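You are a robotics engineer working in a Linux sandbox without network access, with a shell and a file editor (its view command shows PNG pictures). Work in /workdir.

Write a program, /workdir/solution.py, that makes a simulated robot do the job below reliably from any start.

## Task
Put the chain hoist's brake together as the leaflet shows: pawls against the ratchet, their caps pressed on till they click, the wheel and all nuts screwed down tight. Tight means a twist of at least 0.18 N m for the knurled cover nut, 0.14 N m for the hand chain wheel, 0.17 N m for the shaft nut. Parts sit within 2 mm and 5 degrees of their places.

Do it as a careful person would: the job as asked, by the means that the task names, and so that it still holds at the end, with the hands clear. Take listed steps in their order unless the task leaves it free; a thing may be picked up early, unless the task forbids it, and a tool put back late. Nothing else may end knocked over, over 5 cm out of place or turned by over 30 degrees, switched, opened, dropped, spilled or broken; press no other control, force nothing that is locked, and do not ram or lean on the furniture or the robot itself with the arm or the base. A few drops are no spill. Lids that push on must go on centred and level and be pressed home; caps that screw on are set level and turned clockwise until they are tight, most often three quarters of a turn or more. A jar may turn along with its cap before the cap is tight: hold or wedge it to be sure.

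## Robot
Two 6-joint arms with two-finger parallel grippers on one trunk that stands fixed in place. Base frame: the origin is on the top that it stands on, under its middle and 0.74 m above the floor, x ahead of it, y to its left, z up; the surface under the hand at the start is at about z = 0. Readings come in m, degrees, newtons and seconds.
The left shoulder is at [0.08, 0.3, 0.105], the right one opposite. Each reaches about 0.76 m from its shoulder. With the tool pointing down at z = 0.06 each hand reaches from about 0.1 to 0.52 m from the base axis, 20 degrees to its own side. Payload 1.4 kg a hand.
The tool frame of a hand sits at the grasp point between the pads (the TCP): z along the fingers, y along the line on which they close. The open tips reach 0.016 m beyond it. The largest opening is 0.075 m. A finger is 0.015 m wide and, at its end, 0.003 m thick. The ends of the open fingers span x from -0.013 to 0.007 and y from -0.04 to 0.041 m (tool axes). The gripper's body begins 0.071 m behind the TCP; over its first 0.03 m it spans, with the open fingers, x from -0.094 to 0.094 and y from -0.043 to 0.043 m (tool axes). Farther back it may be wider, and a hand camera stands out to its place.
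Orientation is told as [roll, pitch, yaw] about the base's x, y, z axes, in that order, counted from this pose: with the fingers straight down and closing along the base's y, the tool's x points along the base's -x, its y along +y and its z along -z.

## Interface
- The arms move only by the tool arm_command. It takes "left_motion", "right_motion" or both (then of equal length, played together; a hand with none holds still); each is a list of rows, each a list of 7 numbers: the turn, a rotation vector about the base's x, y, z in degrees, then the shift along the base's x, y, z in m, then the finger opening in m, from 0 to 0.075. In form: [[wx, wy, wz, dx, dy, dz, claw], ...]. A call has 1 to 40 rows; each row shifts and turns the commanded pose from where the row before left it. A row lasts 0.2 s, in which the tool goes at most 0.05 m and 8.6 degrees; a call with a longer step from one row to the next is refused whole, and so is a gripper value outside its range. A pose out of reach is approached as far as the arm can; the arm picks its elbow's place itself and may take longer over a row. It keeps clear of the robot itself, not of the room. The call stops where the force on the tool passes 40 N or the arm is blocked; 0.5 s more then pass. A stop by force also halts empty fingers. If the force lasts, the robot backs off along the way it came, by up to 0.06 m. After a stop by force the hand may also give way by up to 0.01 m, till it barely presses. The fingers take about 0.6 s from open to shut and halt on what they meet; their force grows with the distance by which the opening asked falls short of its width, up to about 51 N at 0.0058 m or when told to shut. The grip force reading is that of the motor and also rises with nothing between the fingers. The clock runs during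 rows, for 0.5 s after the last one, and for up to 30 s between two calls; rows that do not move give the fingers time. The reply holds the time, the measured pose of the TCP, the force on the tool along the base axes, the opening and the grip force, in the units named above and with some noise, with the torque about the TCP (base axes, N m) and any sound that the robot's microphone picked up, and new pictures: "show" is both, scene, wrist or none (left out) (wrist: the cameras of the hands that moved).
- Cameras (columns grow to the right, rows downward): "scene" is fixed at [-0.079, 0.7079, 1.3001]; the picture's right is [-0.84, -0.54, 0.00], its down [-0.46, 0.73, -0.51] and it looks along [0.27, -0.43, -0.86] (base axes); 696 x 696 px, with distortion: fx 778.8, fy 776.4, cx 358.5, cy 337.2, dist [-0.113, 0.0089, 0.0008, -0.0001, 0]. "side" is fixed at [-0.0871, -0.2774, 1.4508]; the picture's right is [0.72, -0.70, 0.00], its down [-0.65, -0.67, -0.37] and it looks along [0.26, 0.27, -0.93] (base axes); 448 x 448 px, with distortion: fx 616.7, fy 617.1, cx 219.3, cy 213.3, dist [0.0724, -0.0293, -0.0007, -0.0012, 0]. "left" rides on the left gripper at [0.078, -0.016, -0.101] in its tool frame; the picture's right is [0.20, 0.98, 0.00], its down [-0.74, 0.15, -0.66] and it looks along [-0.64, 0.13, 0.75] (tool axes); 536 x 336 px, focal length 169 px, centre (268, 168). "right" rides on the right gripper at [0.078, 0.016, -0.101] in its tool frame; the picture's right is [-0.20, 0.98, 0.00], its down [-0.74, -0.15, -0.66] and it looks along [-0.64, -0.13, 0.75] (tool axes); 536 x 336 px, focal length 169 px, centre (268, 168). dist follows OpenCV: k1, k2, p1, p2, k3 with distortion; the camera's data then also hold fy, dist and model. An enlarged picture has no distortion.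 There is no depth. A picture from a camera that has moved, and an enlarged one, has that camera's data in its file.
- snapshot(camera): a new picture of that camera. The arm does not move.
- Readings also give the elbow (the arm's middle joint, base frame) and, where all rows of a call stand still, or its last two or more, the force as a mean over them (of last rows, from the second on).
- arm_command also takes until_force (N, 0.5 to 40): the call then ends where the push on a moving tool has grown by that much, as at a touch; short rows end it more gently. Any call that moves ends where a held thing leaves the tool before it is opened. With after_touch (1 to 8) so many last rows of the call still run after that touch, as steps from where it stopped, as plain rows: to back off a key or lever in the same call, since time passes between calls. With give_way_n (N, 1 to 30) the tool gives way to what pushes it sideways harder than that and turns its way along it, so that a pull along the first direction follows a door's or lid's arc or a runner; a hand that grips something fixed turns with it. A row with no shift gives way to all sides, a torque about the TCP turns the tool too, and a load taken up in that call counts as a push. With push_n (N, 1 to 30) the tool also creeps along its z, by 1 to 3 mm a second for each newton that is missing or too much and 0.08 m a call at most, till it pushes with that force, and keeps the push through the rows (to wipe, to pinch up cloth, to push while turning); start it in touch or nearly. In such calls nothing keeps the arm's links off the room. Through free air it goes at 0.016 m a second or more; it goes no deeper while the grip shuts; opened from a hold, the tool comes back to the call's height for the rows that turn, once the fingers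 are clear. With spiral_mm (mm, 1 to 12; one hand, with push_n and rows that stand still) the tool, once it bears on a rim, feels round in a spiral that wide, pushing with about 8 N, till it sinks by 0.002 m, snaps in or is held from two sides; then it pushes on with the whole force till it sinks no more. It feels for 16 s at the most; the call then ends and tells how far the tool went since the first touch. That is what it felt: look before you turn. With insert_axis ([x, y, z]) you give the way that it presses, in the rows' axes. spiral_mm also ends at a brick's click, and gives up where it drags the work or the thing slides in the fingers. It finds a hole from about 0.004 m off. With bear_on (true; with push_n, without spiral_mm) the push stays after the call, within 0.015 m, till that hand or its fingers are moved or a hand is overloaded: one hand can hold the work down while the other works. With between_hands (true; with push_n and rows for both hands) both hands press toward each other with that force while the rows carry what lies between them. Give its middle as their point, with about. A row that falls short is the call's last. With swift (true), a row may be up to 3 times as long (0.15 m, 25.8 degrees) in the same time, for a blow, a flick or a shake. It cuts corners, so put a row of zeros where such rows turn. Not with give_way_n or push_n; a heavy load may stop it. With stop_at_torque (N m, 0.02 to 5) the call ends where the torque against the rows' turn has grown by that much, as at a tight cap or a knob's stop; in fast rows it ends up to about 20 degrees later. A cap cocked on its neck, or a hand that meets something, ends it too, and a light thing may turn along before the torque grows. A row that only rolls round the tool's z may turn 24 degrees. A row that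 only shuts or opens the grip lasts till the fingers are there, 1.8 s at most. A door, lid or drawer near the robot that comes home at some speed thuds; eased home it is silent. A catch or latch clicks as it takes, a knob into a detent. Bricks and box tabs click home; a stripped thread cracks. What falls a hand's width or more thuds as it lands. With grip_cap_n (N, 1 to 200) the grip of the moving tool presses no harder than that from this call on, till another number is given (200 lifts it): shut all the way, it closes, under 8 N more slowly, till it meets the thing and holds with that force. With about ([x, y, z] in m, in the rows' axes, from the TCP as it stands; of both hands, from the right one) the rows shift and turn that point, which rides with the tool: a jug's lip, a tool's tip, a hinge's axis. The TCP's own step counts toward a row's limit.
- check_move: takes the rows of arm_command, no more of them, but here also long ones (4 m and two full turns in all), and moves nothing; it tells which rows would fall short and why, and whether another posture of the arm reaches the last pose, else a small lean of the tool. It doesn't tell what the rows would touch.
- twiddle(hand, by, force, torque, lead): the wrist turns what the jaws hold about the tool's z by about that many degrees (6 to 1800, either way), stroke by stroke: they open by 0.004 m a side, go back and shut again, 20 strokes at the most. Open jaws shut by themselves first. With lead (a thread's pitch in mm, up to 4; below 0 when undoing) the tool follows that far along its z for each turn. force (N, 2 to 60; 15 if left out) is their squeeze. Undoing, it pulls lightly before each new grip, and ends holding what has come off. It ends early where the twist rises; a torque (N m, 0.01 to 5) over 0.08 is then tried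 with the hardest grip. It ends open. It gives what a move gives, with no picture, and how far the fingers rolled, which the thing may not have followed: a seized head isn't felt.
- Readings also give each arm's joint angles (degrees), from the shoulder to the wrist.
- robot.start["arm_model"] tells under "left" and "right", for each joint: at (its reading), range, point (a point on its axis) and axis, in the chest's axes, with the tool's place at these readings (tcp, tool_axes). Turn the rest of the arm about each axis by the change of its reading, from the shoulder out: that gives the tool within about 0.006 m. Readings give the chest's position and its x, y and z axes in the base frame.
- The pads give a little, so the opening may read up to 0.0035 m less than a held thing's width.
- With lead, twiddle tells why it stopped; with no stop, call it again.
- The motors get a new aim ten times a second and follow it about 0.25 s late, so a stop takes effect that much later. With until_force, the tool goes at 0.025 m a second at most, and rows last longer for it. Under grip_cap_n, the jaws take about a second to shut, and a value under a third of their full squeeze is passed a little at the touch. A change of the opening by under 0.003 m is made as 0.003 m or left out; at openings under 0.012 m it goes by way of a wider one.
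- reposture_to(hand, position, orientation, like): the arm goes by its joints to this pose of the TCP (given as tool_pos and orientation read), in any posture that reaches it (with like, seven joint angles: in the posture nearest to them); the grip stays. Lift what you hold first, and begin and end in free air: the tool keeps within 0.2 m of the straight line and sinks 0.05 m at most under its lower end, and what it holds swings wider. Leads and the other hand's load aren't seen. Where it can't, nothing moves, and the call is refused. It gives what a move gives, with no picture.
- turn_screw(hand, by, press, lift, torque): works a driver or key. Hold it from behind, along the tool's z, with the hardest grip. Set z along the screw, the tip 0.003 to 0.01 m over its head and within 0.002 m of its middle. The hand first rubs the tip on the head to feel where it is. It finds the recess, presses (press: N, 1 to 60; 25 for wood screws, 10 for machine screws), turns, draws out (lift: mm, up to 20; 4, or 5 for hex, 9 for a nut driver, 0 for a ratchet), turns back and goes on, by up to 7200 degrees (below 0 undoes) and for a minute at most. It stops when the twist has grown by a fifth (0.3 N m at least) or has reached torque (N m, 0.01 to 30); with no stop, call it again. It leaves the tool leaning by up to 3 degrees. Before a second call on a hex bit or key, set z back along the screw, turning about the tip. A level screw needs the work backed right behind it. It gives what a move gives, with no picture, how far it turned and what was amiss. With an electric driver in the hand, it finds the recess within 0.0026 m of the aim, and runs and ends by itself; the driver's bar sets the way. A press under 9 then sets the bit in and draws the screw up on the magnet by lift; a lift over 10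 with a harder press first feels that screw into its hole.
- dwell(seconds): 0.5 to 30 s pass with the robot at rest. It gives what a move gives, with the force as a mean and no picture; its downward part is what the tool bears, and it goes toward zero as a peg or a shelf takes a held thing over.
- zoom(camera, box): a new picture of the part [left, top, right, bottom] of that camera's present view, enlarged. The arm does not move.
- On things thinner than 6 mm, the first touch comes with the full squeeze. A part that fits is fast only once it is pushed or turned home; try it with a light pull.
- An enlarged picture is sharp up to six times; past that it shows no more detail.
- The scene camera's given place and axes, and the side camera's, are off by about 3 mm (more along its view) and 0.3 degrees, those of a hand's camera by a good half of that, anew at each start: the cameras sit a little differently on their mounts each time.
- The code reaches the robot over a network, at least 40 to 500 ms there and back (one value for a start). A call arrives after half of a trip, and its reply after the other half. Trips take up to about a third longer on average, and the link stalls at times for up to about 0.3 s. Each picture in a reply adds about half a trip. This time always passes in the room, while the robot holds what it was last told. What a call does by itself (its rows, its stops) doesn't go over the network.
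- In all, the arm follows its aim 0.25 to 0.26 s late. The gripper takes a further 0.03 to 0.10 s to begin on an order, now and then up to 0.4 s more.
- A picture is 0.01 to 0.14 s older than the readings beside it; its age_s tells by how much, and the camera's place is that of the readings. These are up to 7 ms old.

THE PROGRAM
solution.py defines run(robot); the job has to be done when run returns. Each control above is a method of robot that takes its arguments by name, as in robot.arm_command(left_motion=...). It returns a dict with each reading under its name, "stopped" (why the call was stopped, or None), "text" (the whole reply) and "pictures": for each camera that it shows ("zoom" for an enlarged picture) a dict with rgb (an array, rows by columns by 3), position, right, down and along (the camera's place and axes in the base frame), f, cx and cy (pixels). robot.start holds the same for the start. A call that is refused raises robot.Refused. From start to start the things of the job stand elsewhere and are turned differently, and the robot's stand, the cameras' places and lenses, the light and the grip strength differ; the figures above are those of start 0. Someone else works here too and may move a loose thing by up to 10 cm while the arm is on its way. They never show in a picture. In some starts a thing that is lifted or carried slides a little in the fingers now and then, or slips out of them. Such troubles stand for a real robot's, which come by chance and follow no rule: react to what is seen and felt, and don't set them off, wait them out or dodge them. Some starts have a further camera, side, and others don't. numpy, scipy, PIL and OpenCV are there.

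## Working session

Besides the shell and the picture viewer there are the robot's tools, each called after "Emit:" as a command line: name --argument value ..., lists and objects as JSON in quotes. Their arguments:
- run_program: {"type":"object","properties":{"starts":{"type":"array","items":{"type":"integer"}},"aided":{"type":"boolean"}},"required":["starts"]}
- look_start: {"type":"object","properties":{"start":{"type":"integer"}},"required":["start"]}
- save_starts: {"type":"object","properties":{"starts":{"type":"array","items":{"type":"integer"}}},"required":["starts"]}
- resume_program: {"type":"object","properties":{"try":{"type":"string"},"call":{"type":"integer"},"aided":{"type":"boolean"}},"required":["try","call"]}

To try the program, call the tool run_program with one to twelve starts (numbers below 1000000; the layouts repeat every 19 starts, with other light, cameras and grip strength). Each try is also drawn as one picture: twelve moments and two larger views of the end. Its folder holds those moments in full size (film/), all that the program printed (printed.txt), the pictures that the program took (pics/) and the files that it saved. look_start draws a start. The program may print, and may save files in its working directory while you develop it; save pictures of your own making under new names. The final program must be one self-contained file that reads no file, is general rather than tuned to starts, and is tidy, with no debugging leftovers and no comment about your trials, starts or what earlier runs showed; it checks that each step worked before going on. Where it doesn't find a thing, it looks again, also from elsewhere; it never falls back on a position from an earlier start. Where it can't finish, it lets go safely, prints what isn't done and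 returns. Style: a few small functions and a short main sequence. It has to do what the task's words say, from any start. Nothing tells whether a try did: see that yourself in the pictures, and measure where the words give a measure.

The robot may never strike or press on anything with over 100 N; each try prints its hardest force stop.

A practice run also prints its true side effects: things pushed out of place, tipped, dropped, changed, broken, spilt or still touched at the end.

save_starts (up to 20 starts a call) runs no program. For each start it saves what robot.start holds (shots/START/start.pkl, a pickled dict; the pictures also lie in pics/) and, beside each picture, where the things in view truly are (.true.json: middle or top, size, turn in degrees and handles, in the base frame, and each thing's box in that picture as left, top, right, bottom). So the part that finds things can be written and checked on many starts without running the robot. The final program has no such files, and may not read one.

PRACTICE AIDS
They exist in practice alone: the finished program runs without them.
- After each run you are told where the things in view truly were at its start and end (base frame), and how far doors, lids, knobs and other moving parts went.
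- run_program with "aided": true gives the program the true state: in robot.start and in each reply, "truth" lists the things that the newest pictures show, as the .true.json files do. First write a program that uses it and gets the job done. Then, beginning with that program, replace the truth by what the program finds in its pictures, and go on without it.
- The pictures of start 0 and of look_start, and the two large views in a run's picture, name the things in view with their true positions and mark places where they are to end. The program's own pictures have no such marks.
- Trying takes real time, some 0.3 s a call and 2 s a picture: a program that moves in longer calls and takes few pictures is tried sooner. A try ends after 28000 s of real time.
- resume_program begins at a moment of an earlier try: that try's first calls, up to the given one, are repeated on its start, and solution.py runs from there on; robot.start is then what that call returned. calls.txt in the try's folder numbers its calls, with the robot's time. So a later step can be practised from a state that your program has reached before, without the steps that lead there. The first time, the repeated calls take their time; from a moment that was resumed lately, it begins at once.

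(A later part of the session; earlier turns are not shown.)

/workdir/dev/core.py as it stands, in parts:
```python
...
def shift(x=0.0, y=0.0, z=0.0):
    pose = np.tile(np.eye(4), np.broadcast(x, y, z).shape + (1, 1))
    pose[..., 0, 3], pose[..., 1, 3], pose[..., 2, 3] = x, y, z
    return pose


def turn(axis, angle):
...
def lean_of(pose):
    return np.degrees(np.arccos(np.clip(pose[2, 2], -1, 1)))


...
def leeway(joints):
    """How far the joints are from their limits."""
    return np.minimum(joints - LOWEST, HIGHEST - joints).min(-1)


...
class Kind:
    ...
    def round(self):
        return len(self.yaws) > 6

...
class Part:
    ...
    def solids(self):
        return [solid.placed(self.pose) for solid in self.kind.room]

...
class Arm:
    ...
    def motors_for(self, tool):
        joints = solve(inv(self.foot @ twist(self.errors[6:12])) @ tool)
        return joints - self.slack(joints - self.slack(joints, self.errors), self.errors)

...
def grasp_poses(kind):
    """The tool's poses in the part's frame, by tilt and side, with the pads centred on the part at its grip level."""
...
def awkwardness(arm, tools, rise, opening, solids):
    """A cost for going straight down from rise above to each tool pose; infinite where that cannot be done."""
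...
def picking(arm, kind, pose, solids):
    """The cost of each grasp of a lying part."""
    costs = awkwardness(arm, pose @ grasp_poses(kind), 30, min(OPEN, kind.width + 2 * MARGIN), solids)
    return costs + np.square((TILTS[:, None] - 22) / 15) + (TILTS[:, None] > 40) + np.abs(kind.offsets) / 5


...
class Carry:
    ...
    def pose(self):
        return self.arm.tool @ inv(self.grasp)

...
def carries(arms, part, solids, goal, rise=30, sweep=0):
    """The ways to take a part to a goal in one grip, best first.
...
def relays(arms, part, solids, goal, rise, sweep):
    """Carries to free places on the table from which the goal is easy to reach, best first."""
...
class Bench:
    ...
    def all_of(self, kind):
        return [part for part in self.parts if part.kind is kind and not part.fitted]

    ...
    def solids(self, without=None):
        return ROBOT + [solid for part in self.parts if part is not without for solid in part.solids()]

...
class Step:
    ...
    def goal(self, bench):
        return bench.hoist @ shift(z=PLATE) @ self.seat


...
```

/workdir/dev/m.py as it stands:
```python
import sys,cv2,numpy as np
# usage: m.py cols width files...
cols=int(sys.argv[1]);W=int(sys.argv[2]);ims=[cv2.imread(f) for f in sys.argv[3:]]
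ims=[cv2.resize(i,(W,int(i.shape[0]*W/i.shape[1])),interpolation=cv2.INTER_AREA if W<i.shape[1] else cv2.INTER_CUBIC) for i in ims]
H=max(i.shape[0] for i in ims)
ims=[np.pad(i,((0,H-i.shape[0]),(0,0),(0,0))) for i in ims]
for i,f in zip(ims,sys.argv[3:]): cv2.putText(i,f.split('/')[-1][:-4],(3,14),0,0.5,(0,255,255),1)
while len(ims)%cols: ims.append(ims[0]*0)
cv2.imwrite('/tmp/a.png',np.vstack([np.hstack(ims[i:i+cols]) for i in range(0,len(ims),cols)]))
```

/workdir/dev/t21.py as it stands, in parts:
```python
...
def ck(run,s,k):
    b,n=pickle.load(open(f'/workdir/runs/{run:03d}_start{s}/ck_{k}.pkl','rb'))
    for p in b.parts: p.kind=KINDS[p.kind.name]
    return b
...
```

```bash
cd /workdir; awk '$1>=294 && $1<=300' runs/036_start1/moves.txt | cut -c1-330; echo; awk '$1>=514 && $1<=530' runs/036_start1/moves.txt | cut -c1-330; echo;  grep -n "DRAG\|FETCH\|RELAY" runs/036_start1/dev.txt | tail -8;  echo; awk '$1>=680 && $1<=700' runs/036_start2/moves.txt | cut -c1-330;grep -n "DRAG" runs/036_start2/dev.txt
```

```text
296 365.1 l 20 [-24.8, 26.9, 111.5, -251.1, 441.6, -1.9] 75.0 {} -> [178.4, 586.2, 163.6] F [-2.2, -4.0, -2.9] M [0.03, -0.02, 0.01] w 74.5 0.1 left hand out of reach, approached as far as the arm can: row 18 (row 18: joint 4 at its end (1 is at the shoulder); short by 0.011 m and 2.0 degrees)
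299 368.7 l 3 [-4.5, 3.3, 10.2, -66.0, 16.9, -16.8] 75.0 {} -> [120.0, 605.0, 145.9] F [0.7, 0.4, 0.8] M [-0.03, -0.02, 0.02] w 74.5 0.0 left hand out of reach, approached as far as the arm can: row 3 (row 3: joint 4 at its end (1 is at the shoulder); short by 0.007 m and 2.0 degrees)

515 593.0 l 11 [-17.4, -18.1, -9.1, 37.9, -228.8, -70.2] 75.0 {} -> [351.5, -64.0, 80.3] F [-0.2, -0.1, 1.0] M [0.06, 0.07, 0.02] w 75.0 0.1 
517 594.8 l 1 [0.0, 0.0, 0.0, 0.0, 0.0, 0.0] 0.0 {} -> [351.3, -64.6, 79.2] F [-1.3, 2.0, 0.9] M [0.01, -0.01, 0.01] w 0.0 33.1 
518 595.8 l 2 [-0.8, -0.4, -0.2, 5.9, -0.3, -21.6] 0.0 {} -> [356.4, -64.4, 59.8] F [-0.2, -0.2, 3.0] M [0.05, 0.05, 0.03] w 0.0 32.7 
519 597.1 l 4 [0.5, 0.3, 0.5, -2.4, -1.4, -12.0] 0.0 {} -> [353.2, -66.7, 46.8] F [-1.5, 2.7, 0.3] M [0.07, 0.04, -0.08] w 0.0 32.6 
520 599.3 l 8 [0.0, 0.0, 0.0, 0.0, 0.0, 0.0] 0.0 {'push_n': 6, 'insert_axis': [0, 0, -1]} -> [355.8, -69.5, 34.6] F [-3.7, 4.6, 8.0] M [-0.03, -0.03, -0.04] w 0.0 32.7 
521 602.9 l 15 [0.3, -1.0, -0.0, -86.5, 3.1, 1.2] 0.0 {'push_n': 6, 'insert_axis': [0, 0, -1]} -> [290.2, -80.7, 33.6] F [6.3, -2.6, 6.4] M [-0.07, -0.08, -0.03] w 0.0 32.9 
525 608.8 l 1 [0.0, 0.0, 0.0, 0.0, 0.0, 0.0] 36.0 {} -> [290.6, -80.3, 34.8] F [5.2, 0.1, 6.6] M [-0.06, -0.12, -0.04] w 8.0 0.1 
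526 610.0 l 3 [0.1, -0.4, 0.6, 1.7, 1.4, 40.9] 36.0 {} -> [270.1, -63.0, 51.9] F [-0.5, 2.3, -2.4] M [-0.05, -0.04, -0.05] w 36.1 0.2 
530 611.1 l 1 [0.0, 0.0, 0.0, 0.0, 0.0, 0.0] 36.1 {} -> [270.0, -63.4, 52.4] F [1.3, 0.4, -1.4] M [-0.02, -0.05, -0.04] w 36.1 0.0 

279:462 534.9 FETCH pawl cap left 1.9 tilt 30
311:514 587.2 DRAG hand chain wheel left 1.7 [253.59 -77.17]
321:540 612.2 DRAG hand chain wheel left 1.6 [279.23 -50.13]
331:566 640.1 DRAG hand chain wheel left 1.6 [ 243.79 -107.2 ]
335:579 662.7 DRAG hand chain wheel left 1.6 [310.24 -87.25]
339:592 680.4 DRAG hand chain wheel left 1.6 [264.49 -67.6 ]
349:620 701.0 DRAG hand chain wheel left 1.6 [326.13 -72.28]
353:633 723.7 DRAG hand chain wheel left 1.6 [273.48 -69.74]

681 1094.6 l 20 [-9.4, 22.5, 94.4, -277.6, 472.5, -59.3] 75.0 {} -> [80.5, 624.3, 149.4] F [-0.6, 3.4, 0.3] M [0.0, -0.03, -0.02] w 74.5 0.0 
683 1101.1 r 26 [-17.7, -34.9, 114.2, 480.4, 564.7, -72.7] 75.0 {} -> [580.7, -64.2, 71.5] F [1.8, 0.2, 1.4] M [-0.03, 0.09, -0.07] w 74.5 0.1 
685 1103.4 r 1 [0.0, 0.0, 0.0, 0.0, 0.0, 0.0] 0.0 {} -> [580.9, -64.0, 71.5] F [0.8, 0.7, 0.8] M [0.0, 0.02, 0.0] w 0.0 38.4 
686 1104.7 r 2 [0.5, -1.1, 0.7, 2.2, -9.1, -21.9] 0.0 {} -> [583.2, -74.5, 48.7] F [2.7, 1.3, 0.7] M [-0.05, 0.09, -0.04] w 0.0 38.7 
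687 1106.3 r 4 [-0.2, 0.5, -0.5, -1.8, 3.0, -13.0] 0.0 {} -> [582.5, -72.6, 37.6] F [0.1, 0.5, 1.5] M [-0.01, 0.06, 0.01] w 0.0 39.3 
688 1107.5 r 2 [0.4, -0.6, 0.6, 1.6, -2.8, 14.6] 0.0 {} -> [584.9, -74.2, 48.5] F [0.5, 1.5, -3.2] M [0.02, -0.04, -0.02] w 0.0 38.4 
689 1109.3 r 5 [-0.4, 0.9, -0.8, -2.9, 4.8, -16.0] 0.0 {} -> [580.3, -69.9, 35.8] F [0.1, -1.1, 1.9] M [-0.03, 0.04, 0.04] w 0.0 38.5 
690 1111.7 r 8 [0.0, 0.0, 0.0, 0.0, 0.0, 0.0] 0.0 {'push_n': 6, 'insert_axis': [0, 0, -1]} -> [589.3, -66.4, 29.5] F [-1.9, -0.9, 4.3] M [-0.04, -0.02, 0.01] w 0.0 38.4 
691 1115.7 r 16 [-0.1, 0.2, 0.0, -90.4, 0.4, -1.5] 0.0 {'push_n': 6, 'insert_axis': [0, 0, -1]} -> [511.6, -64.7, 11.5] F [5.7, 0.9, 2.6] M [-0.01, -0.07, 0.04] w 0.0 38.9 
692 1116.9 r 2 [0.6, -3.4, -1.0, 13.5, 0.3, 25.4] 0.0 {} -> [505.0, -70.0, 17.4] F [-0.4, -0.7, -2.3] M [0.02, -0.11, 0.01] w 0.0 39.4 
696 1119.5 r 1 [0.0, 0.0, 0.0, 0.0, 0.0, 0.0] 60.0 {} -> [503.6, -68.9, 18.4] F [3.7, 1.3, -0.6] M [0.02, 0.01, 0.0] w 59.5 0.2 
697 1120.9 r 3 [0.0, -0.1, 0.1, -0.4, 0.2, 41.2] 60.0 {} -> [503.0, -67.9, 58.6] F [0.4, 0.3, -3.0] M [0.06, -0.03, 0.02] w 59.5 0.0 
390:682 1094.6 DRAG wheel guard right 3.7 [495.4  -58.72]
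394:700 1120.9 DRAG wheel guard right 3.7 [495.73 -58.67]
398:718 1146.9 DRAG wheel guard right 3.7 [496.52 -58.33]
402:734 1169.5 DRAG wheel guard right 3.7 [496.9  -58.13]
406:752 1196.3 DRAG wheel guard right 3.8 [497.55 -57.83]
410:770 1223.5 DRAG wheel guard right 3.8 [498.08 -57.58]
413:778 1233.3 DRAG wheel guard right 3.8 [498.08 -57.57]
416:786 1242.6 DRAG wheel guard right 3.8 [498.08 -57.57]
```

```bash
cd /workdir; sed -n 95,228p src/b_models.py; ls runs/036_start2/tr | grep TROUBLE | head
```

```text
def bore(radius, top, x=0, y=0):
    return Prism(circle(radius, x, y)[::-1], top - 1, top, rims=["top"])


def ring(radius, height, hole, tint):
    return [rod(radius, 0, height, tint=tint), bore(hole, height)]


# Tints are the logarithms of red over green and of blue over green, less those of the table.
STEEL, PAPER, BLUE, RED = (-.14, .27), (-.1, .2), (-.4, .62), (.95, .15)
ORANGE, BRASS, BROWN = (.6, -.4), (.2, -.65), (.36, 0)
PLATE = 85
STUD, POST = 47, 70


def hoist_model():
    model = [Prism(hull(circle(64, corners=48), circle(16, 0, POST, 24), circle(16, 0, -POST, 24)), -5, 0, tint=ORANGE),
             rod(7, 0, 30, rims=["bottom"]), rod(6.5, 30, 59, rims=["top"]), rod(5, 59, 71.5)]
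    for s in (1, -1):
        model += [rod(7, 0, 76, y=s * POST), rod(4, 76, 86.6, y=s * POST), rod(2.5, 0, 13.3, s * 44.56, s * 24.97),
                  rod(7, 0, 8, s * STUD), rod(4, 8, 16.7, s * STUD), rod(3, 16.7, 23, s * STUD)]
    return [solid.placed(shift(z=PLATE)) for solid in model]


def pawl_model():
    angle = np.radians(np.linspace(55.5, 317, 30))
    return [Prism([*8.8 * np.c_[np.cos(angle), np.sin(angle)], (20.4, 6.9), (23, 25.4)], 0, 8, tint=BLUE), bore(4.3, 8)]


def ratchet_model():
    teeth = np.stack([circle(29.4, corners=24), circle(26.5, corners=24, phase=0.5)], 1).reshape(-1, 2)
    return [Prism(teeth, 0, 6, tint=STEEL), bore(16, 6)]


def hexagon(flats, bottom, top):
    return Prism(circle(flats / np.sqrt(3), corners=6, phase=30), bottom, top, tint=STEEL)


@dataclass(eq=False)
class Kind:
    """What a part looks like and how it is held: by faces so far apart, about a level, with the tips so high,
    from these sides and so far off its middle."""
    name: str
    model: list
    width: float
    level: float
    tips: float
    yaws: np.ndarray = field(default_factory=lambda: np.arange(0, 360, 10))
    period: float = 0
    offsets: np.ndarray = 0

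    @property
    def height(self):
        return max(solid.top for solid in self.model)

    @property
    def radius(self):
        return max(norm(solid.corners, axis=1).max() for solid in self.model)

    @property
    def round(self):
        return len(self.yaws) > 6

    @property
    def room(self):
        return [solid for solid in self.model if solid.opaque]

    @property
    def footprint(self):
        return np.vstack([np.insert(solid.rim[::4], 2, 0, 1) for solid in self.model])

    @property
    def turns(self):
        return np.arange(0, self.period or 1, 12 if self.radius > 60 else 90)


@dataclass(eq=False)
class Fixture:
    """What a thing that stays in its place looks like, the room that it takes up, and how it may be turned."""
    name: str
    model: list
    room: list
    radius: float
    turns: np.ndarray


FLATS = np.arange(30, 360, 60)
MECHANISM = hoist_model()
HUB = Kind("brake hub", [rod(26, 0, 6, tint=STEEL), rod(11, 6, 16.2), bore(7.2, 17.8)], 22, 12, 7.5)
DISC = Kind("friction disc", ring(26, 3, 11.4, BROWN), 52, 1.5, -1.5)
BUSH = Kind("bronze bush", ring(14.9, 6, 11.25, BRASS), 29.8, 3.5, 0.5)
RATCHET = Kind("ratchet ring", ratchet_model(), 58.5, 3.5, 0.5)
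PAWL = Kind("pawl", pawl_model(), 17.6, 5, 1, np.array([43, 30, 17, 223, 210, 197]), 360)
CAP = Kind("pawl cap", [rod(7.45, 0, 10.5, rims=["bottom"], tint=RED), rod(6.2, 11.9, 12, rims=["top"])], 14.9, 8, 3)
WHEEL = Kind("hand chain wheel", [hexagon(30.35, 24.85, 39), bore(7, 39), Prism(circle(54.12, corners=12), 10.4, 13.4),
                                  Prism(circle(54.12, corners=12), 21.85, 24.85, tint=STEEL)], 30, 34, 29, FLATS + 60)
WASHER = Kind("check washer", ring(13, 4, 5.2, STEEL), 26, 2.2, 0)
SHAFT_NUT = Kind("shaft nut", [hexagon(24, 0, 11), bore(5.25, 11)], 24, 6.5, 1.5, FLATS)
GUARD = Kind("wheel guard", [Prism(rectangle(87.8, 26.85), 14.3, 17, tint=ORANGE), bore(4.8, 17, POST),
                             bore(4.8, 17, -POST), Prism(rectangle(60, 26.85), 0, 14.3, ["bottom"])],
             54, 11, 4, np.tile([0, 180], 3), 180, np.repeat([0, -45, 45], 2))
COVER_NUT = Kind("knurled cover nut", [rod(13.5, 3, 13, tint=BRASS), rod(8.9, 0, 3, rims=["bottom"]), bore(4.25, 13)],
                 27, 8.5, 3)
ON_REST = [(HUB, shift(-85, -45, 21)), (BUSH, shift(-5, -45, 21)), (WASHER, shift(70, -45, 21)),
           (DISC, shift(-88, 45, 21)), (DISC, shift(-2, 45, 21)), (RATCHET, shift(87, 45, 21))]
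ON_TABLE = [GUARD, WHEEL, PAWL, PAWL, CAP, CAP, COVER_NUT, COVER_NUT, SHAFT_NUT]

STAND = [Prism(rectangle(75, 100), 0, 23), rod(64, 23, 80, rims=[]), rod(28, 59, 68, 119), bore(17, 68, 119)]
RAILS = [Prism(rectangle(125, 85), 0, 12), Prism(rectangle(115, 11, y=45), 12, 21),
         Prism(rectangle(115, 6, y=-45), 12, 21)]
HOIST = Fixture("hoist", MECHANISM + STAND, MECHANISM + STAND[:3] + [Prism(rectangle(45, 10, 60), 0, 70)], 130,
                np.arange(-80, 81, 10))
REST = Fixture("parts rest", RAILS + [solid.placed(pose) for kind, pose in ON_REST for solid in kind.model], RAILS, 150,
               np.arange(0, 360, 8))
LEAFLET = Fixture("leaflet", [Wire([(0, -210, 3), (0, 210, 3), (150, 210, 260), (150, -210, 260), (0, -210, 3)],
                                   [30, 22, 30, 22], PAPER)],
                  [Prism(rectangle(100 - 12.5 * k, 210, 100 + 12.5 * k), 43 * k, 43 * k + 43) for k in range(6)], 260,
                  np.arange(-72, 73, 6))


@dataclass(eq=False)
class Part:
    """A part or a fixture, and where it was last seen."""
    kind: Kind
    pose: np.ndarray
    fitted: bool = False

    def solids(self):
        return [solid.placed(self.pose) for solid in self.kind.room]

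    def screens(self, margin):
        return [solid.planes - [0, 0, 0, margin] for solid in self.solids()]
0693_TROUBLE_w.jpg
0695_TROUBLE_s.jpg
0711_TROUBLE_w.jpg
0713_TROUBLE_s.jpg
0727_TROUBLE_w.jpg
0729_TROUBLE_s.jpg
0745_TROUBLE_w.jpg
0747_TROUBLE_s.jpg
0763_TROUBLE_w.jpg
0765_TROUBLE_s.jpg
```

```bash
cd /workdir; ls runs/036_start2/tr | grep -E "^06(8|9)"; python3 dev/m.py 2 640 runs/036_start2/tr/0684_sight.jpg runs/036_start2/tr/0695_TROUBLE_s.jpg runs/036_start2/tr/0693_TROUBLE_w.jpg  runs/036_start1/tr/0524_TROUBLE_s.jpg; grep TROUBLE runs/036_start2/dev.txt | cut -c1-150
```

```text
0684_sight.jpg
0684_sight.pkl
0693_TROUBLE_w.jpg
0695_TROUBLE_s.jpg
0699_found.jpg
0699_found.pkl
693 1116.9 TROUBLE the right arm is kept from its way wheel guard [([0.583, -0.061, 0.009], 106.0, 0, [0.0, 0.017])]
711 1142.9 TROUBLE the right arm is kept from its way wheel guard [([0.583, -0.061, 0.009], 106.0, 0, [0.0, 0.017])]
727 1165.4 TROUBLE the right arm is kept from its way wheel guard [([0.584, -0.06, 0.009], 106.0, 0, [0.0, 0.017])]
745 1192.3 TROUBLE the right arm is kept from its way wheel guard [([0.584, -0.06, 0.009], 106.0, 0, [0.0, 0.017])]
763 1219.3 TROUBLE the right arm is kept from its way wheel guard [([0.585, -0.06, 0.009], 106.0, 0, [0.0, 0.017])]
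771 1223.5 TROUBLE there is no free path for the right arm wheel guard [([0.585, -0.06, 0.009], 106.0, 0, [0.0, 0.017])]
779 1233.3 TROUBLE there is no free path for the right arm wheel guard [([0.585, -0.06, 0.009], 106.0, 0, [0.0, 0.017])]
787 1242.6 TROUBLE there is no free path for the right arm wheel guard [([0.585, -0.06, 0.009], 106.0, 0, [0.0, 0.017])]
```

View /tmp/a.png

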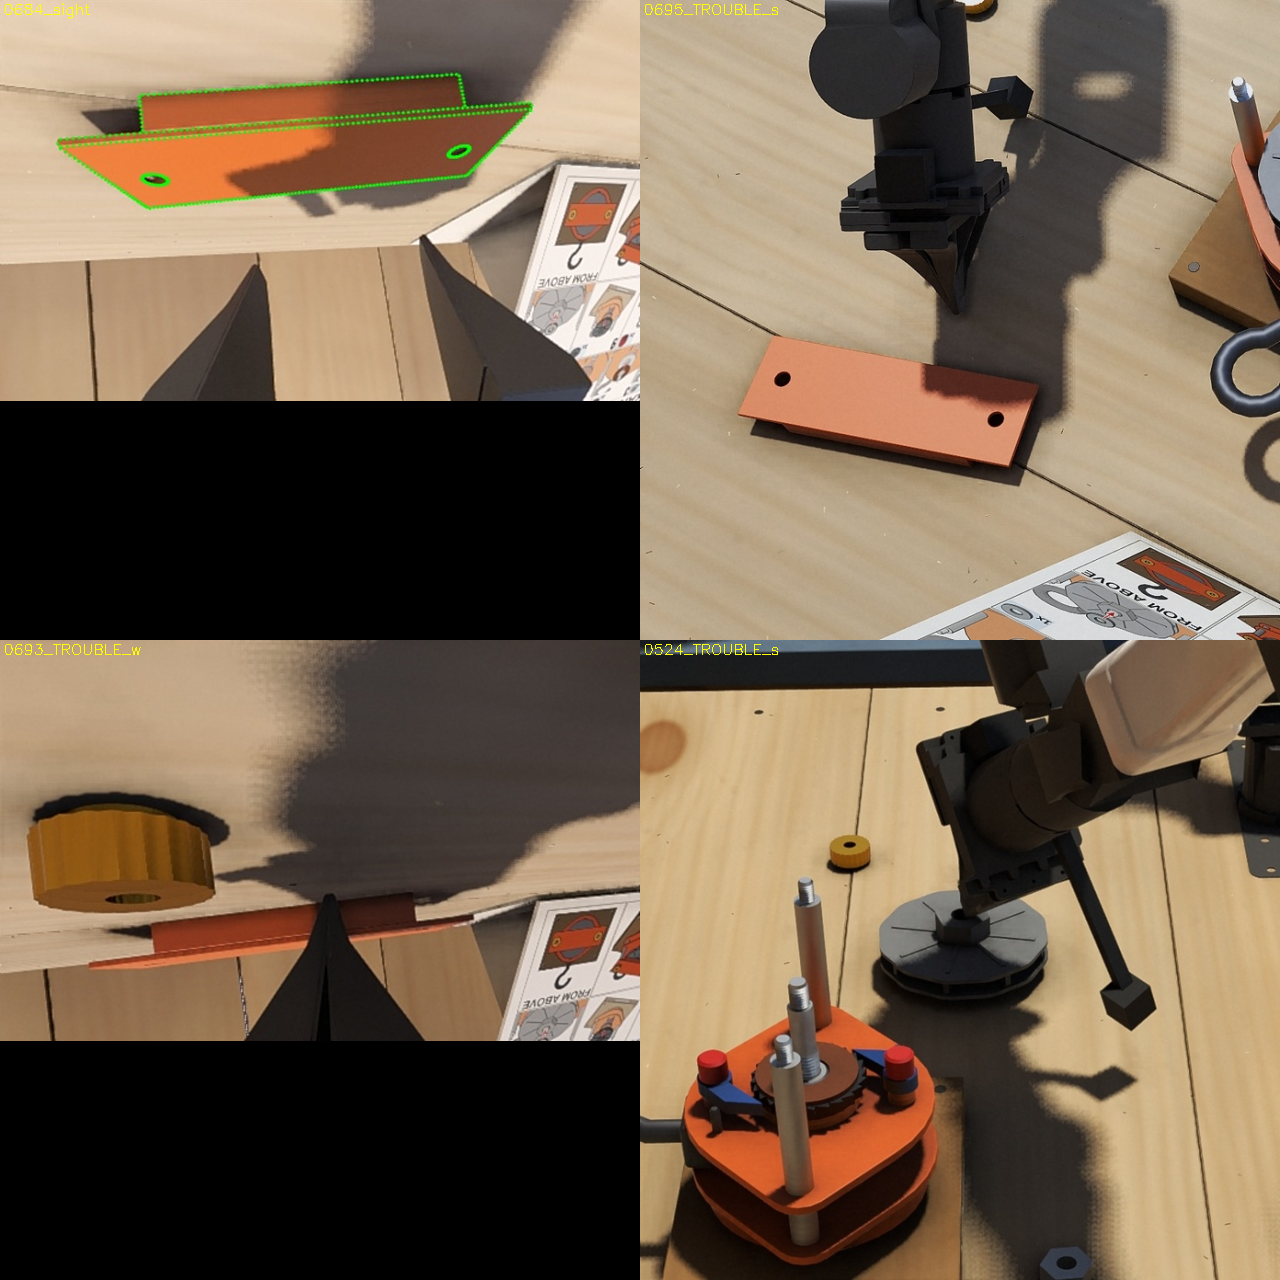

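```bash
cd /workdir; cat dev/t21.py | head -20; cat dev/t27.py; ls runs/036_start1/ck*
```

```text
import sys;sys.path.insert(0,'/workdir/dev')
from dbg import *
import glob
def ck(run,s,k):
    b,n=pickle.load(open(f'/workdir/runs/{run:03d}_start{s}/ck_{k}.pkl','rb'))
    for p in b.parts: p.kind=KINDS[p.kind.name]
    return b
if __name__=='__main__':
  for s,k in ((1,4),(18,5),(7,10),(2,11)):
    b=ck(31,s,k);st=STEPS[k+1];goal,rise,sweep=st.goal(b),st.clear+11,SWEEP if st.pitch else 0
    print('==',s,st.kind.name)
    for p in b.all_of(st.kind):
        w=carries(b.arms,p,goal,rise,b.solids(p),sweep);print(p.pose[:2,3],len(w),[(c.arm.side,round(c.cost,1)) for c in w[:3]])
        kind=p.kind;grasps=grasp_pose(kind,kind.yaws[None,:],TILTS[:,None])
        for a in b.arms:
            c=awkwardness(a,p.pose@grasps,30,min(OPEN,kind.width+12),b.solids(p));print('  pick',a.side,np.isfinite(c).sum(),c.min().round(1))
            goals=goal@turn('z',np.arange(0,360,kind.period or 10));c=awkwardness(a,goals[:,None,None]@(grasps if kind.period else grasps[:,:1]),rise,kind.width+(3 if sweep else 1)*MARGIN,b.solids(p))
            c=np.max([np.roll(c,k,0) for k in range(sweep//10+1)],0);print('  place',a.side,np.isfinite(c).sum(),c.min().round(1))
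        w=relays(b.arms,p,goal,rise,b.solids(p),sweep);print('  relays',len(w),[(c.arm.side,round(c.cost,1)) for c in w[:3]])
from dbg import *
import json,glob
def world(s):
    b=Bench(Rb(s));T=start_truth(s);b.parts=[Part(HOIST,hoist_pose(s%19))]+[Part(KINDS[t['name']],truth_pose(t)) for t in T if t['name'] in KINDS and KINDS[t['name']] in ON_TABLE]
    r=[t for t in T if 'parts rest' in t['name']]
    if r: R=truth_pose(r[0]);b.parts+=[Part(REST,R)]+[Part(k,R@p) for k,p in ON_REST]
    for a in b.arms: a.errors[11]=-12
    return b
if __name__=='__main__':
  for s in map(int,sys.argv[1:]):
    b=world(s);out=[]
    for st in STEPS:
        goal,rise,sweep=st.goal(b),st.clear+11,SWEEP if st.pitch else 0;P=b.all_of(st.kind)
        if not P: out.append(st.kind.name+':unknown');continue
        w=sorted([c for p in P for c in carries(b.arms,p,b.solids(p),goal,rise,sweep)],key=lambda c:c.cost);t=''
        if not w or w[0].cost>9: w=sorted([c for p in P for c in relays(b.arms,p,b.solids(p),goal,rise,sweep)],key=lambda c:c.cost);t='R'
        if not w: w=drags(b.arms,P[0],b.solids(P[0]));t='D'+(str((w[0].goal-P[0].pose)[:2,3]) if w else '')
        if not w: out.append(f'{st.kind.name}:NONE{P[0].pose[:2,3].round()}');p=P[0]
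        else:
            c=w[0];p=c.part;g=self_clearance(c.arm,c.arm.motors_for(p.pose@c.grasp)[None],hand_balls(min(75,st.kind.width+12)))[0]
            if t or c.cost>5 or g<12: out.append(f'{st.kind.name.split()[-1]}:{t}{c.cost:.1f}/{c.arm.side[0]}{180-lean_of(c.grasp):.0f}'+(f'/g{g:.0f}' if g<12 else ''))
        p.pose=goal;p.fitted=True
    print(s,*out,flush=True)
runs/036_start1/ck_0.pkl
runs/036_start1/ck_1.pkl
runs/036_start1/ck_2.pkl
runs/036_start1/ck_3.pkl
runs/036_start1/ck_4.pkl
runs/036_start1/ck_5.pkl
runs/036_start1/ck_6.pkl
runs/036_start1/ck_7.pkl
runs/036_start1/ck_8.pkl
runs/036_start1/ck_SURVEYED.pkl
```

```bash
cd /workdir/dev; export OMP_NUM_THREADS=1; cat > t30.py <<'E'
from t21 import *
b=ck(36,1,8);st=STEPS[9];goal=st.goal(b)
for p in b.parts: print(p.kind.name,p.pose[:3,3].round(),p.fitted) if not p.fitted else 0
p=b.all_of(WHEEL)[0]
w=carries(b.arms,p,b.solids(p),goal,st.rise,st.sweep);print(len(w),[(c.arm.side,round(c.cost,1),round(180-lean_of(c.grasp))) for c in w[:6]])
w=relays(b.arms,p,b.solids(p),goal,st.rise,st.sweep);print(len(w),[(c.arm.side,round(c.cost,1)) for c in w[:6]])
print(len(b.bad_grips),[a.caution for a in b.arms])
for a in b.arms: print(a.motors_for(shift(90, 630 * a.outward, 140) @ turn("z", 85 * a.outward) @ DOWN))
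E
python3 t30.py; time python3 t27.py 0 1 2 3 4 5 6 7 8 9 10 11 12 13 14 15 16 17 18
```

```text
hoist [358. 155.   0.] False
leaflet [495. 429.   0.] False
parts rest [243. 393.   0.] False
check washer [211. 316.  21.] False
wheel guard [564. -86.   0.] False
knurled cover nut [ 363. -210.    0.] False
knurled cover nut [ 274. -185.    0.] False
shaft nut [228. 209.   0.] False
hand chain wheel [344. -77.   0.] False
0 []
0 []
0 [6, 0]
[79.01 22.87 72.89 89.46  3.47  5.39]
[-85.58  23.63  71.3   82.69  -2.02   4.51]
0 pawl:7.0/r35 cap:5.0/l35/g1 wheel:R7.8/r25 nut:7.5/r40
1 pawl:R4.8/r20 wheel:6.7/l40 guard:D[-90.   0.]3.1/r45 nut:5.7/l40 nut:6.7/l40
2 pawl:R5.8/r20 wheel:6.7/l40 guard:D[-46.19  19.13]4.8/r45 nut:5.7/l40 nut:6.1/l40
3 pawl:R5.5/r20 pawl:5.7/r40 cap:4.3/l25/g3 wheel:6.2/l40 nut:5.3/l40 nut:6.0/l40
4 pawl:5.4/r15 pawl:5.4/r10 wheel:6.6/r40 nut:6.9/r30/g3 nut:5.7/r40 nut:6.1/r40
5 pawl:R5.4/r25 wheel:R7.5/r25 nut:5.1/l40 nut:7.9/r40
6 pawl:5.5/r35 wheel:R7.1/r25 nut:5.6/l40 nut:7.0/r45
7 pawl:5.2/r25 wheel:6.6/r40 nut:R16.7/r20/g1 guard:6.3/r40 nut:5.7/r40 nut:5.6/r40
8 wheel:6.7/r45 nut:5.7/r40 nut:5.0/r35
9 pawl:R5.0/r20 wheel:6.7/l40 guard:6.0/r45 nut:6.2/l40 nut:8.8/l45
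10 pawl:R6.5/r25 wheel:5.9/l40 guard:5.4/r40 nut:5.7/l40
11 pawl:R5.2/r20 wheel:6.3/l40 nut:8.4/l45 nut:7.2/r40
12 pawl:R5.3/r20 cap:8.9/l45/g4 wheel:6.2/l40 nut:6.0/l40 nut:7.2/r40
13 pawl:R6.9/l20 pawl:5.8/l30/g1 wheel:5.4/r40 nut:5.3/l40
14 disc:5.6/r40 pawl:5.3/r25 pawl:4.9/l35/g10 wheel:6.7/r40 nut:5.6/r40 nut:6.8/r40
15 pawl:R5.2/r20 wheel:6.0/l40 nut:7.6/r40
16 pawl:5.6/r35 wheel:R7.0/r25 nut:5.3/l40 nut:6.9/r45
17 pawl:6.2/r35 cap:5.6/l35/g-8 wheel:8.4/l45 nut:7.0/r45
18 pawl:5.1/l20 pawl:R17.8/l20/g-7 cap:5.1/l20/g-5 wheel:6.1/l40 nut:6.1/l40
real	0m44.178s
user	0m43.401s
sys	0m0.513s
```

```bash
cd /workdir/dev; export OMP_NUM_THREADS=1; cat > t30.py <<'E'
from t21 import *
b=ck(36,1,8);st=STEPS[9];goal=st.goal(b)
p=b.all_of(WHEEL)[0];kind=WHEEL;solids=b.solids(p);rise=st.rise;sweep=st.sweep
grasps = grasp_poses(kind)
goals = goal @ turn("z", np.arange(0, 360, kind.period or 10))
ends = shift(z=max(0, 0.5 - kind.tips)) @ goals[:, None, None] @ (grasps if kind.period else grasps[:, :1])
for arm in b.arms:
    print(arm.errors)
    placing = awkwardness(arm, ends, rise, kind.width + (3 if sweep else 1) * MARGIN, solids)
    print(TILTS);print(np.isfinite(placing[:,:,0]).sum(0))
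    for t in range(5,len(TILTS)):
        m=arm.motors_for(ends[:,t,0]);m2=arm.motors_for(shift(z=rise)@ends[:,t,0])
        print(TILTS[t],''.join('#' if f else ('c' if min(a,c)>2 else 'h' if a>2 else '.') for f,a,c in zip(np.isfinite(placing[:,t,0]),leeway(m),leeway(m2))))
    print('pick',picking(arm,kind,p.pose,solids).min(1))
E
python3 t30.py
```

```text
[  1.19  -0.04   0.76  -5.79  -2.59  -0.61  -0.04  -0.88   0.01 -24.98   5.09  -0.21   0.06   0.07   0.01   0.19  -0.04  -0.11   0.24  -0.41   0.03]
[-40 -30 -20 -10   0   5  10  15  20  25  30  35  40  45]
[ 4  2  0  0  0  0  0  0  5  8 10 12 12 12]
5 ....................................
10 ...................hhhhhhhhhhhh.....
15 ..................hhhhhhhhhhhhhh....
20 ..................hhhhh#####hhhh....
25 .................hhhh########hhhh...
30 .................hhh##########hhh...
35 .................hh############hh...
40 .................hh############hh...
45 .................hh############hh...
pick [20.54 17.14   inf   inf   inf   inf   inf  2.26  1.4   1.11  1.13  1.41  2.08  3.98]
[-0.12  0.23  0.41  1.65  1.05 -3.81 -0.16 -0.98 -0.   10.92  0.67 -2.1  -0.02  0.05  0.01 -0.01  0.    0.01  0.01  0.31 -0.01]
[-40 -30 -20 -10   0   5  10  15  20  25  30  35  40  45]
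[0 0 0 0 0 0 0 0 0 0 0 0 3 7]
5 ....................................
10 ....................................
15 ....................................
20 ....................................
25 ....................................
30 ....................................
35 h.............................hhhhhh
40 hh..........................hhhh###h
45 #hh.........................hh######
pick [18.28 13.2   9.01  5.74  3.12  2.05  1.35  0.89  0.66  0.67  0.91  1.4   2.12  4.06]
```

```bash
cd /workdir; for s in 0 3; do grep -n -B9 -A6 -m1 "TROUBLE" runs/036_start$s/dev.txt | cut -c1-200; done; grep -h -A3 "pressed" runs/036_start{7,18,1,2}/dev.txt | grep -v "gauge\|exact" | cut -c1-150 | head -50
```

```text
248-407 483.1 exact right 0.63 [ 0.07 -0.02  0.03 -0.05  0.04  0.13] [364.32  39.29 120.29]
249-407 483.1 aligned [-0.14  0.01 -0.04  0.67 -0.28  9.92] right w 13.6 None
250-408 484.6 creep [ 0.4  -0.2   6.53] [4.9, 3.6, 2.2]
251-409 485.7 creep [ 1.89 -0.18  2.69] [5.2, 2.3, 1.7]
252-410 486.7 creep [ 1.76 -0.07  0.09] [4.8, 4.5, 2.1]
253-411 488.8 pressed 12 [ 0.07 -1.4  -0.08  2.33  0.04 -2.64]  right w 13.6 None
254-412 491.0 pressed 20 [ 0.15 -1.99 -0.05  1.92  0.09 -5.12] heard: snap right w 13.6 None
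255-414 492.2 held right 0.0 [ 0. -0.  0.  0.  0. -0.] [412.59  40.86  98.12]
256-415 492.2 held right 0.0 [ 0. -0.  0.  0.  0. -0.] [412.59  40.86  98.12]
257:416 492.2 TROUBLE the pawl cap lies askew in the hand pawl cap [([0.407, 0.05, 0.107], -45.0, 1, [0.101, 0.113]), ([0.127, -0.219, 0.006], 119.0, 0, [0.0, 0.012])]
258-423 497.7 gauge right 0.54 [-0.03  0.16  0.17 -0.16  0.73 -0.64] [364.22  40.28 119.36]
259-423 497.7 exact right 0.64 [ 0.02  0.02  0.03 -0.04  0.07  0.05] [364.18  40.34 119.41]
260-424 497.7 sight right 0.76 [-0.23  1.49 -0.81 -0.29  0.35 -1.93] [410.93  39.36 101.07]
261-424 497.7 SEAT 0.76 [-0.23  1.49 -1.05 -0.29  0.35  0.07]
262-426 504.4 REGRIP pawl cap left 2.4 tilt 25
263-428 509.8 gauge left 0.48 [ 0.13 -0.25  0.33  1.2   1.59  0.98] [365.58  41.13 120.98]
271-407 524.5 creep [-0.08 -0.59  8.43] [2.6, 3.7, 1.9]
272-408 525.4 creep [-0.27 -0.37  5.6 ] [2.2, 2.4, 2.0]
273-409 526.4 creep [-0.51 -0.13  4.52] [3.2, 1.4, 2.3]
274-410 527.2 creep [-0.27 -0.24  1.61] [3.7, 3.4, 2.2]
275-411 528.1 creep [-0.53 -0.02  1.34] [3.3, 1.9, 1.8]
276-412 530.4 pressed 12 [ 0.63  0.57  0.06 -0.21 -0.11 -0.79]  right w 13.8 None
277-413 532.6 pressed 20 [ 1.02  1.28 -0.12 -0.31 -0.23 -3.49] heard: snap right w 13.7 None
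278-415 533.8 held right 0.0 [-0.  0.  0.  0. -0.  0.] [358.29 100.48  99.52]
279-416 533.8 held right 0.0 [-0.  0.  0.  0. -0.  0.] [358.29 100.48  99.52]
280:417 533.8 TROUBLE the pawl cap lies askew in the hand pawl cap [([0.357, 0.1, 0.107], -37.0, 1, [0.101, 0.114]), ([-0.007, -0.181, 0.006], -177.0, 0, [0.0, 0.012])]
281-424 540.0 gauge right 0.57 [ 0.04 -0.03  0.14 -1.16  0.9  -0.93] [310.27 100.88 119.07]
282-424 540.0 exact right 0.67 [ 0.03 -0.01  0.01 -0.05 -0.01  0.08] [310.22 100.87 119.14]
283-425 540.0 sight right 0.68 [-0.82 -0.76  1.39  0.08 -0.5  -1.66] [357.93  99.9  101.34]
284-425 540.0 SEAT 0.68 [-0.82 -0.76  1.29  0.08 -0.5   0.34]
285-427 547.3 REGRIP pawl cap left 1.9 tilt 20
286-429 552.9 gauge left 0.5 [ 0.04 -0.13  0.33  1.15  1.9   0.18] [312.58 101.89 120.18]
442 458.8 pressed 12 [-0.88 -0.16 -0.03  0.64 -1.22 -1.34]  right w 13.6 None
443 461.0 pressed 20 [-0.97 -0.18 -0.03  0.6  -1.14 -3.12] heard: snap right w 13.6 None
445 462.0 held right 0.72 [ 0.71 -0.28  0.    0.27 -0.07  0.1 ] [ 407.13 -151.55   99.76]
--
479 495.7 pressed 12 [ 0.16 -0.67  0.23  0.8   0.13 -0.48]  right w 13.6 None
480 497.9 pressed 20 [ 0.13 -0.97  0.23  0.5   0.04 -2.31] heard: snap right w 13.6 None
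482 498.8 held right 0.84 [ 0.05  1.3   0.   -0.7   0.07  0.37] [ 312.19 -152.55  100.74]
--
454 599.1 pressed 12 [-0.56  0.65 -0.01 -1.01 -0.44 -0.88]  left w 13.7 None
455 601.4 pressed 20 [-0.77  0.87  0.03 -0.71 -0.45 -3.18] heard: snap left w 13.7 None
457 602.6 held left 0.76 [ 0.83 -0.77  0.   -0.15 -0.04  0.03] [395.07 168.2   99.63]
--
512 674.0 pressed 12 [ 1.02  0.12 -0.01 -0.4   0.02 -3.14]  right w 13.9 None
513 676.3 pressed 20 [ 1.46  0.51  0.12 -1.49 -0.4  -6.31] heard: snap right w 13.9 None
515 677.7 held right 0.84 [-1.1  -0.57  0.   -0.15  0.02  0.08] [325.91 235.99  97.15]
--
452 528.4 pressed 12 [-0.52 -0.31  0.05  0.02 -0.95 -0.46]  left w 13.8 None
453 530.6 pressed 20 [-0.9  -0.47  0.06 -0.   -0.55 -2.36] heard: snap left w 13.8 None
455 531.6 held left 0.72 [ 0.47  0.19 -0.    0.05 -0.09  0.06] [405.71 154.95  99.97]
--
497 576.0 pressed 12 [-0.3  -0.13  0.26 -0.13 -0.85 -1.14] heard: snap left w 14.0 None
499 577.0 held left 0.79 [ 0.13  0.05 -0.15 -0.13  0.36  0.22] [310.68 154.66 100.72]
--
385 546.4 pressed 12 [-1.77 -1.13  0.05  0.79 -1.01 -1.19]  left w 13.6 None
386 548.8 pressed 20 [-1.96 -1.18  0.25  0.59 -0.78 -3.27] heard: snap left w 13.6 None
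388 550.0 held left 0.7 [ 0.76  0.66 -0.   -0.06 -0.26  0.21] [409.3  149.81  99.66]
--
425 597.2 pressed 12 [-0.58 -0.26 -0.07  0.1  -0.83 -0.58]  left w 13.6 None
426 599.6 pressed 20 [-0.67 -0.27 -0.05  0.12 -0.82 -4.56] heard: snap left w 13.6 None
428 601.0 held left 0.86 [ 1.08  0.64  0.08 -0.14  0.26  0.23] [314.89 149.83 100.65]
```

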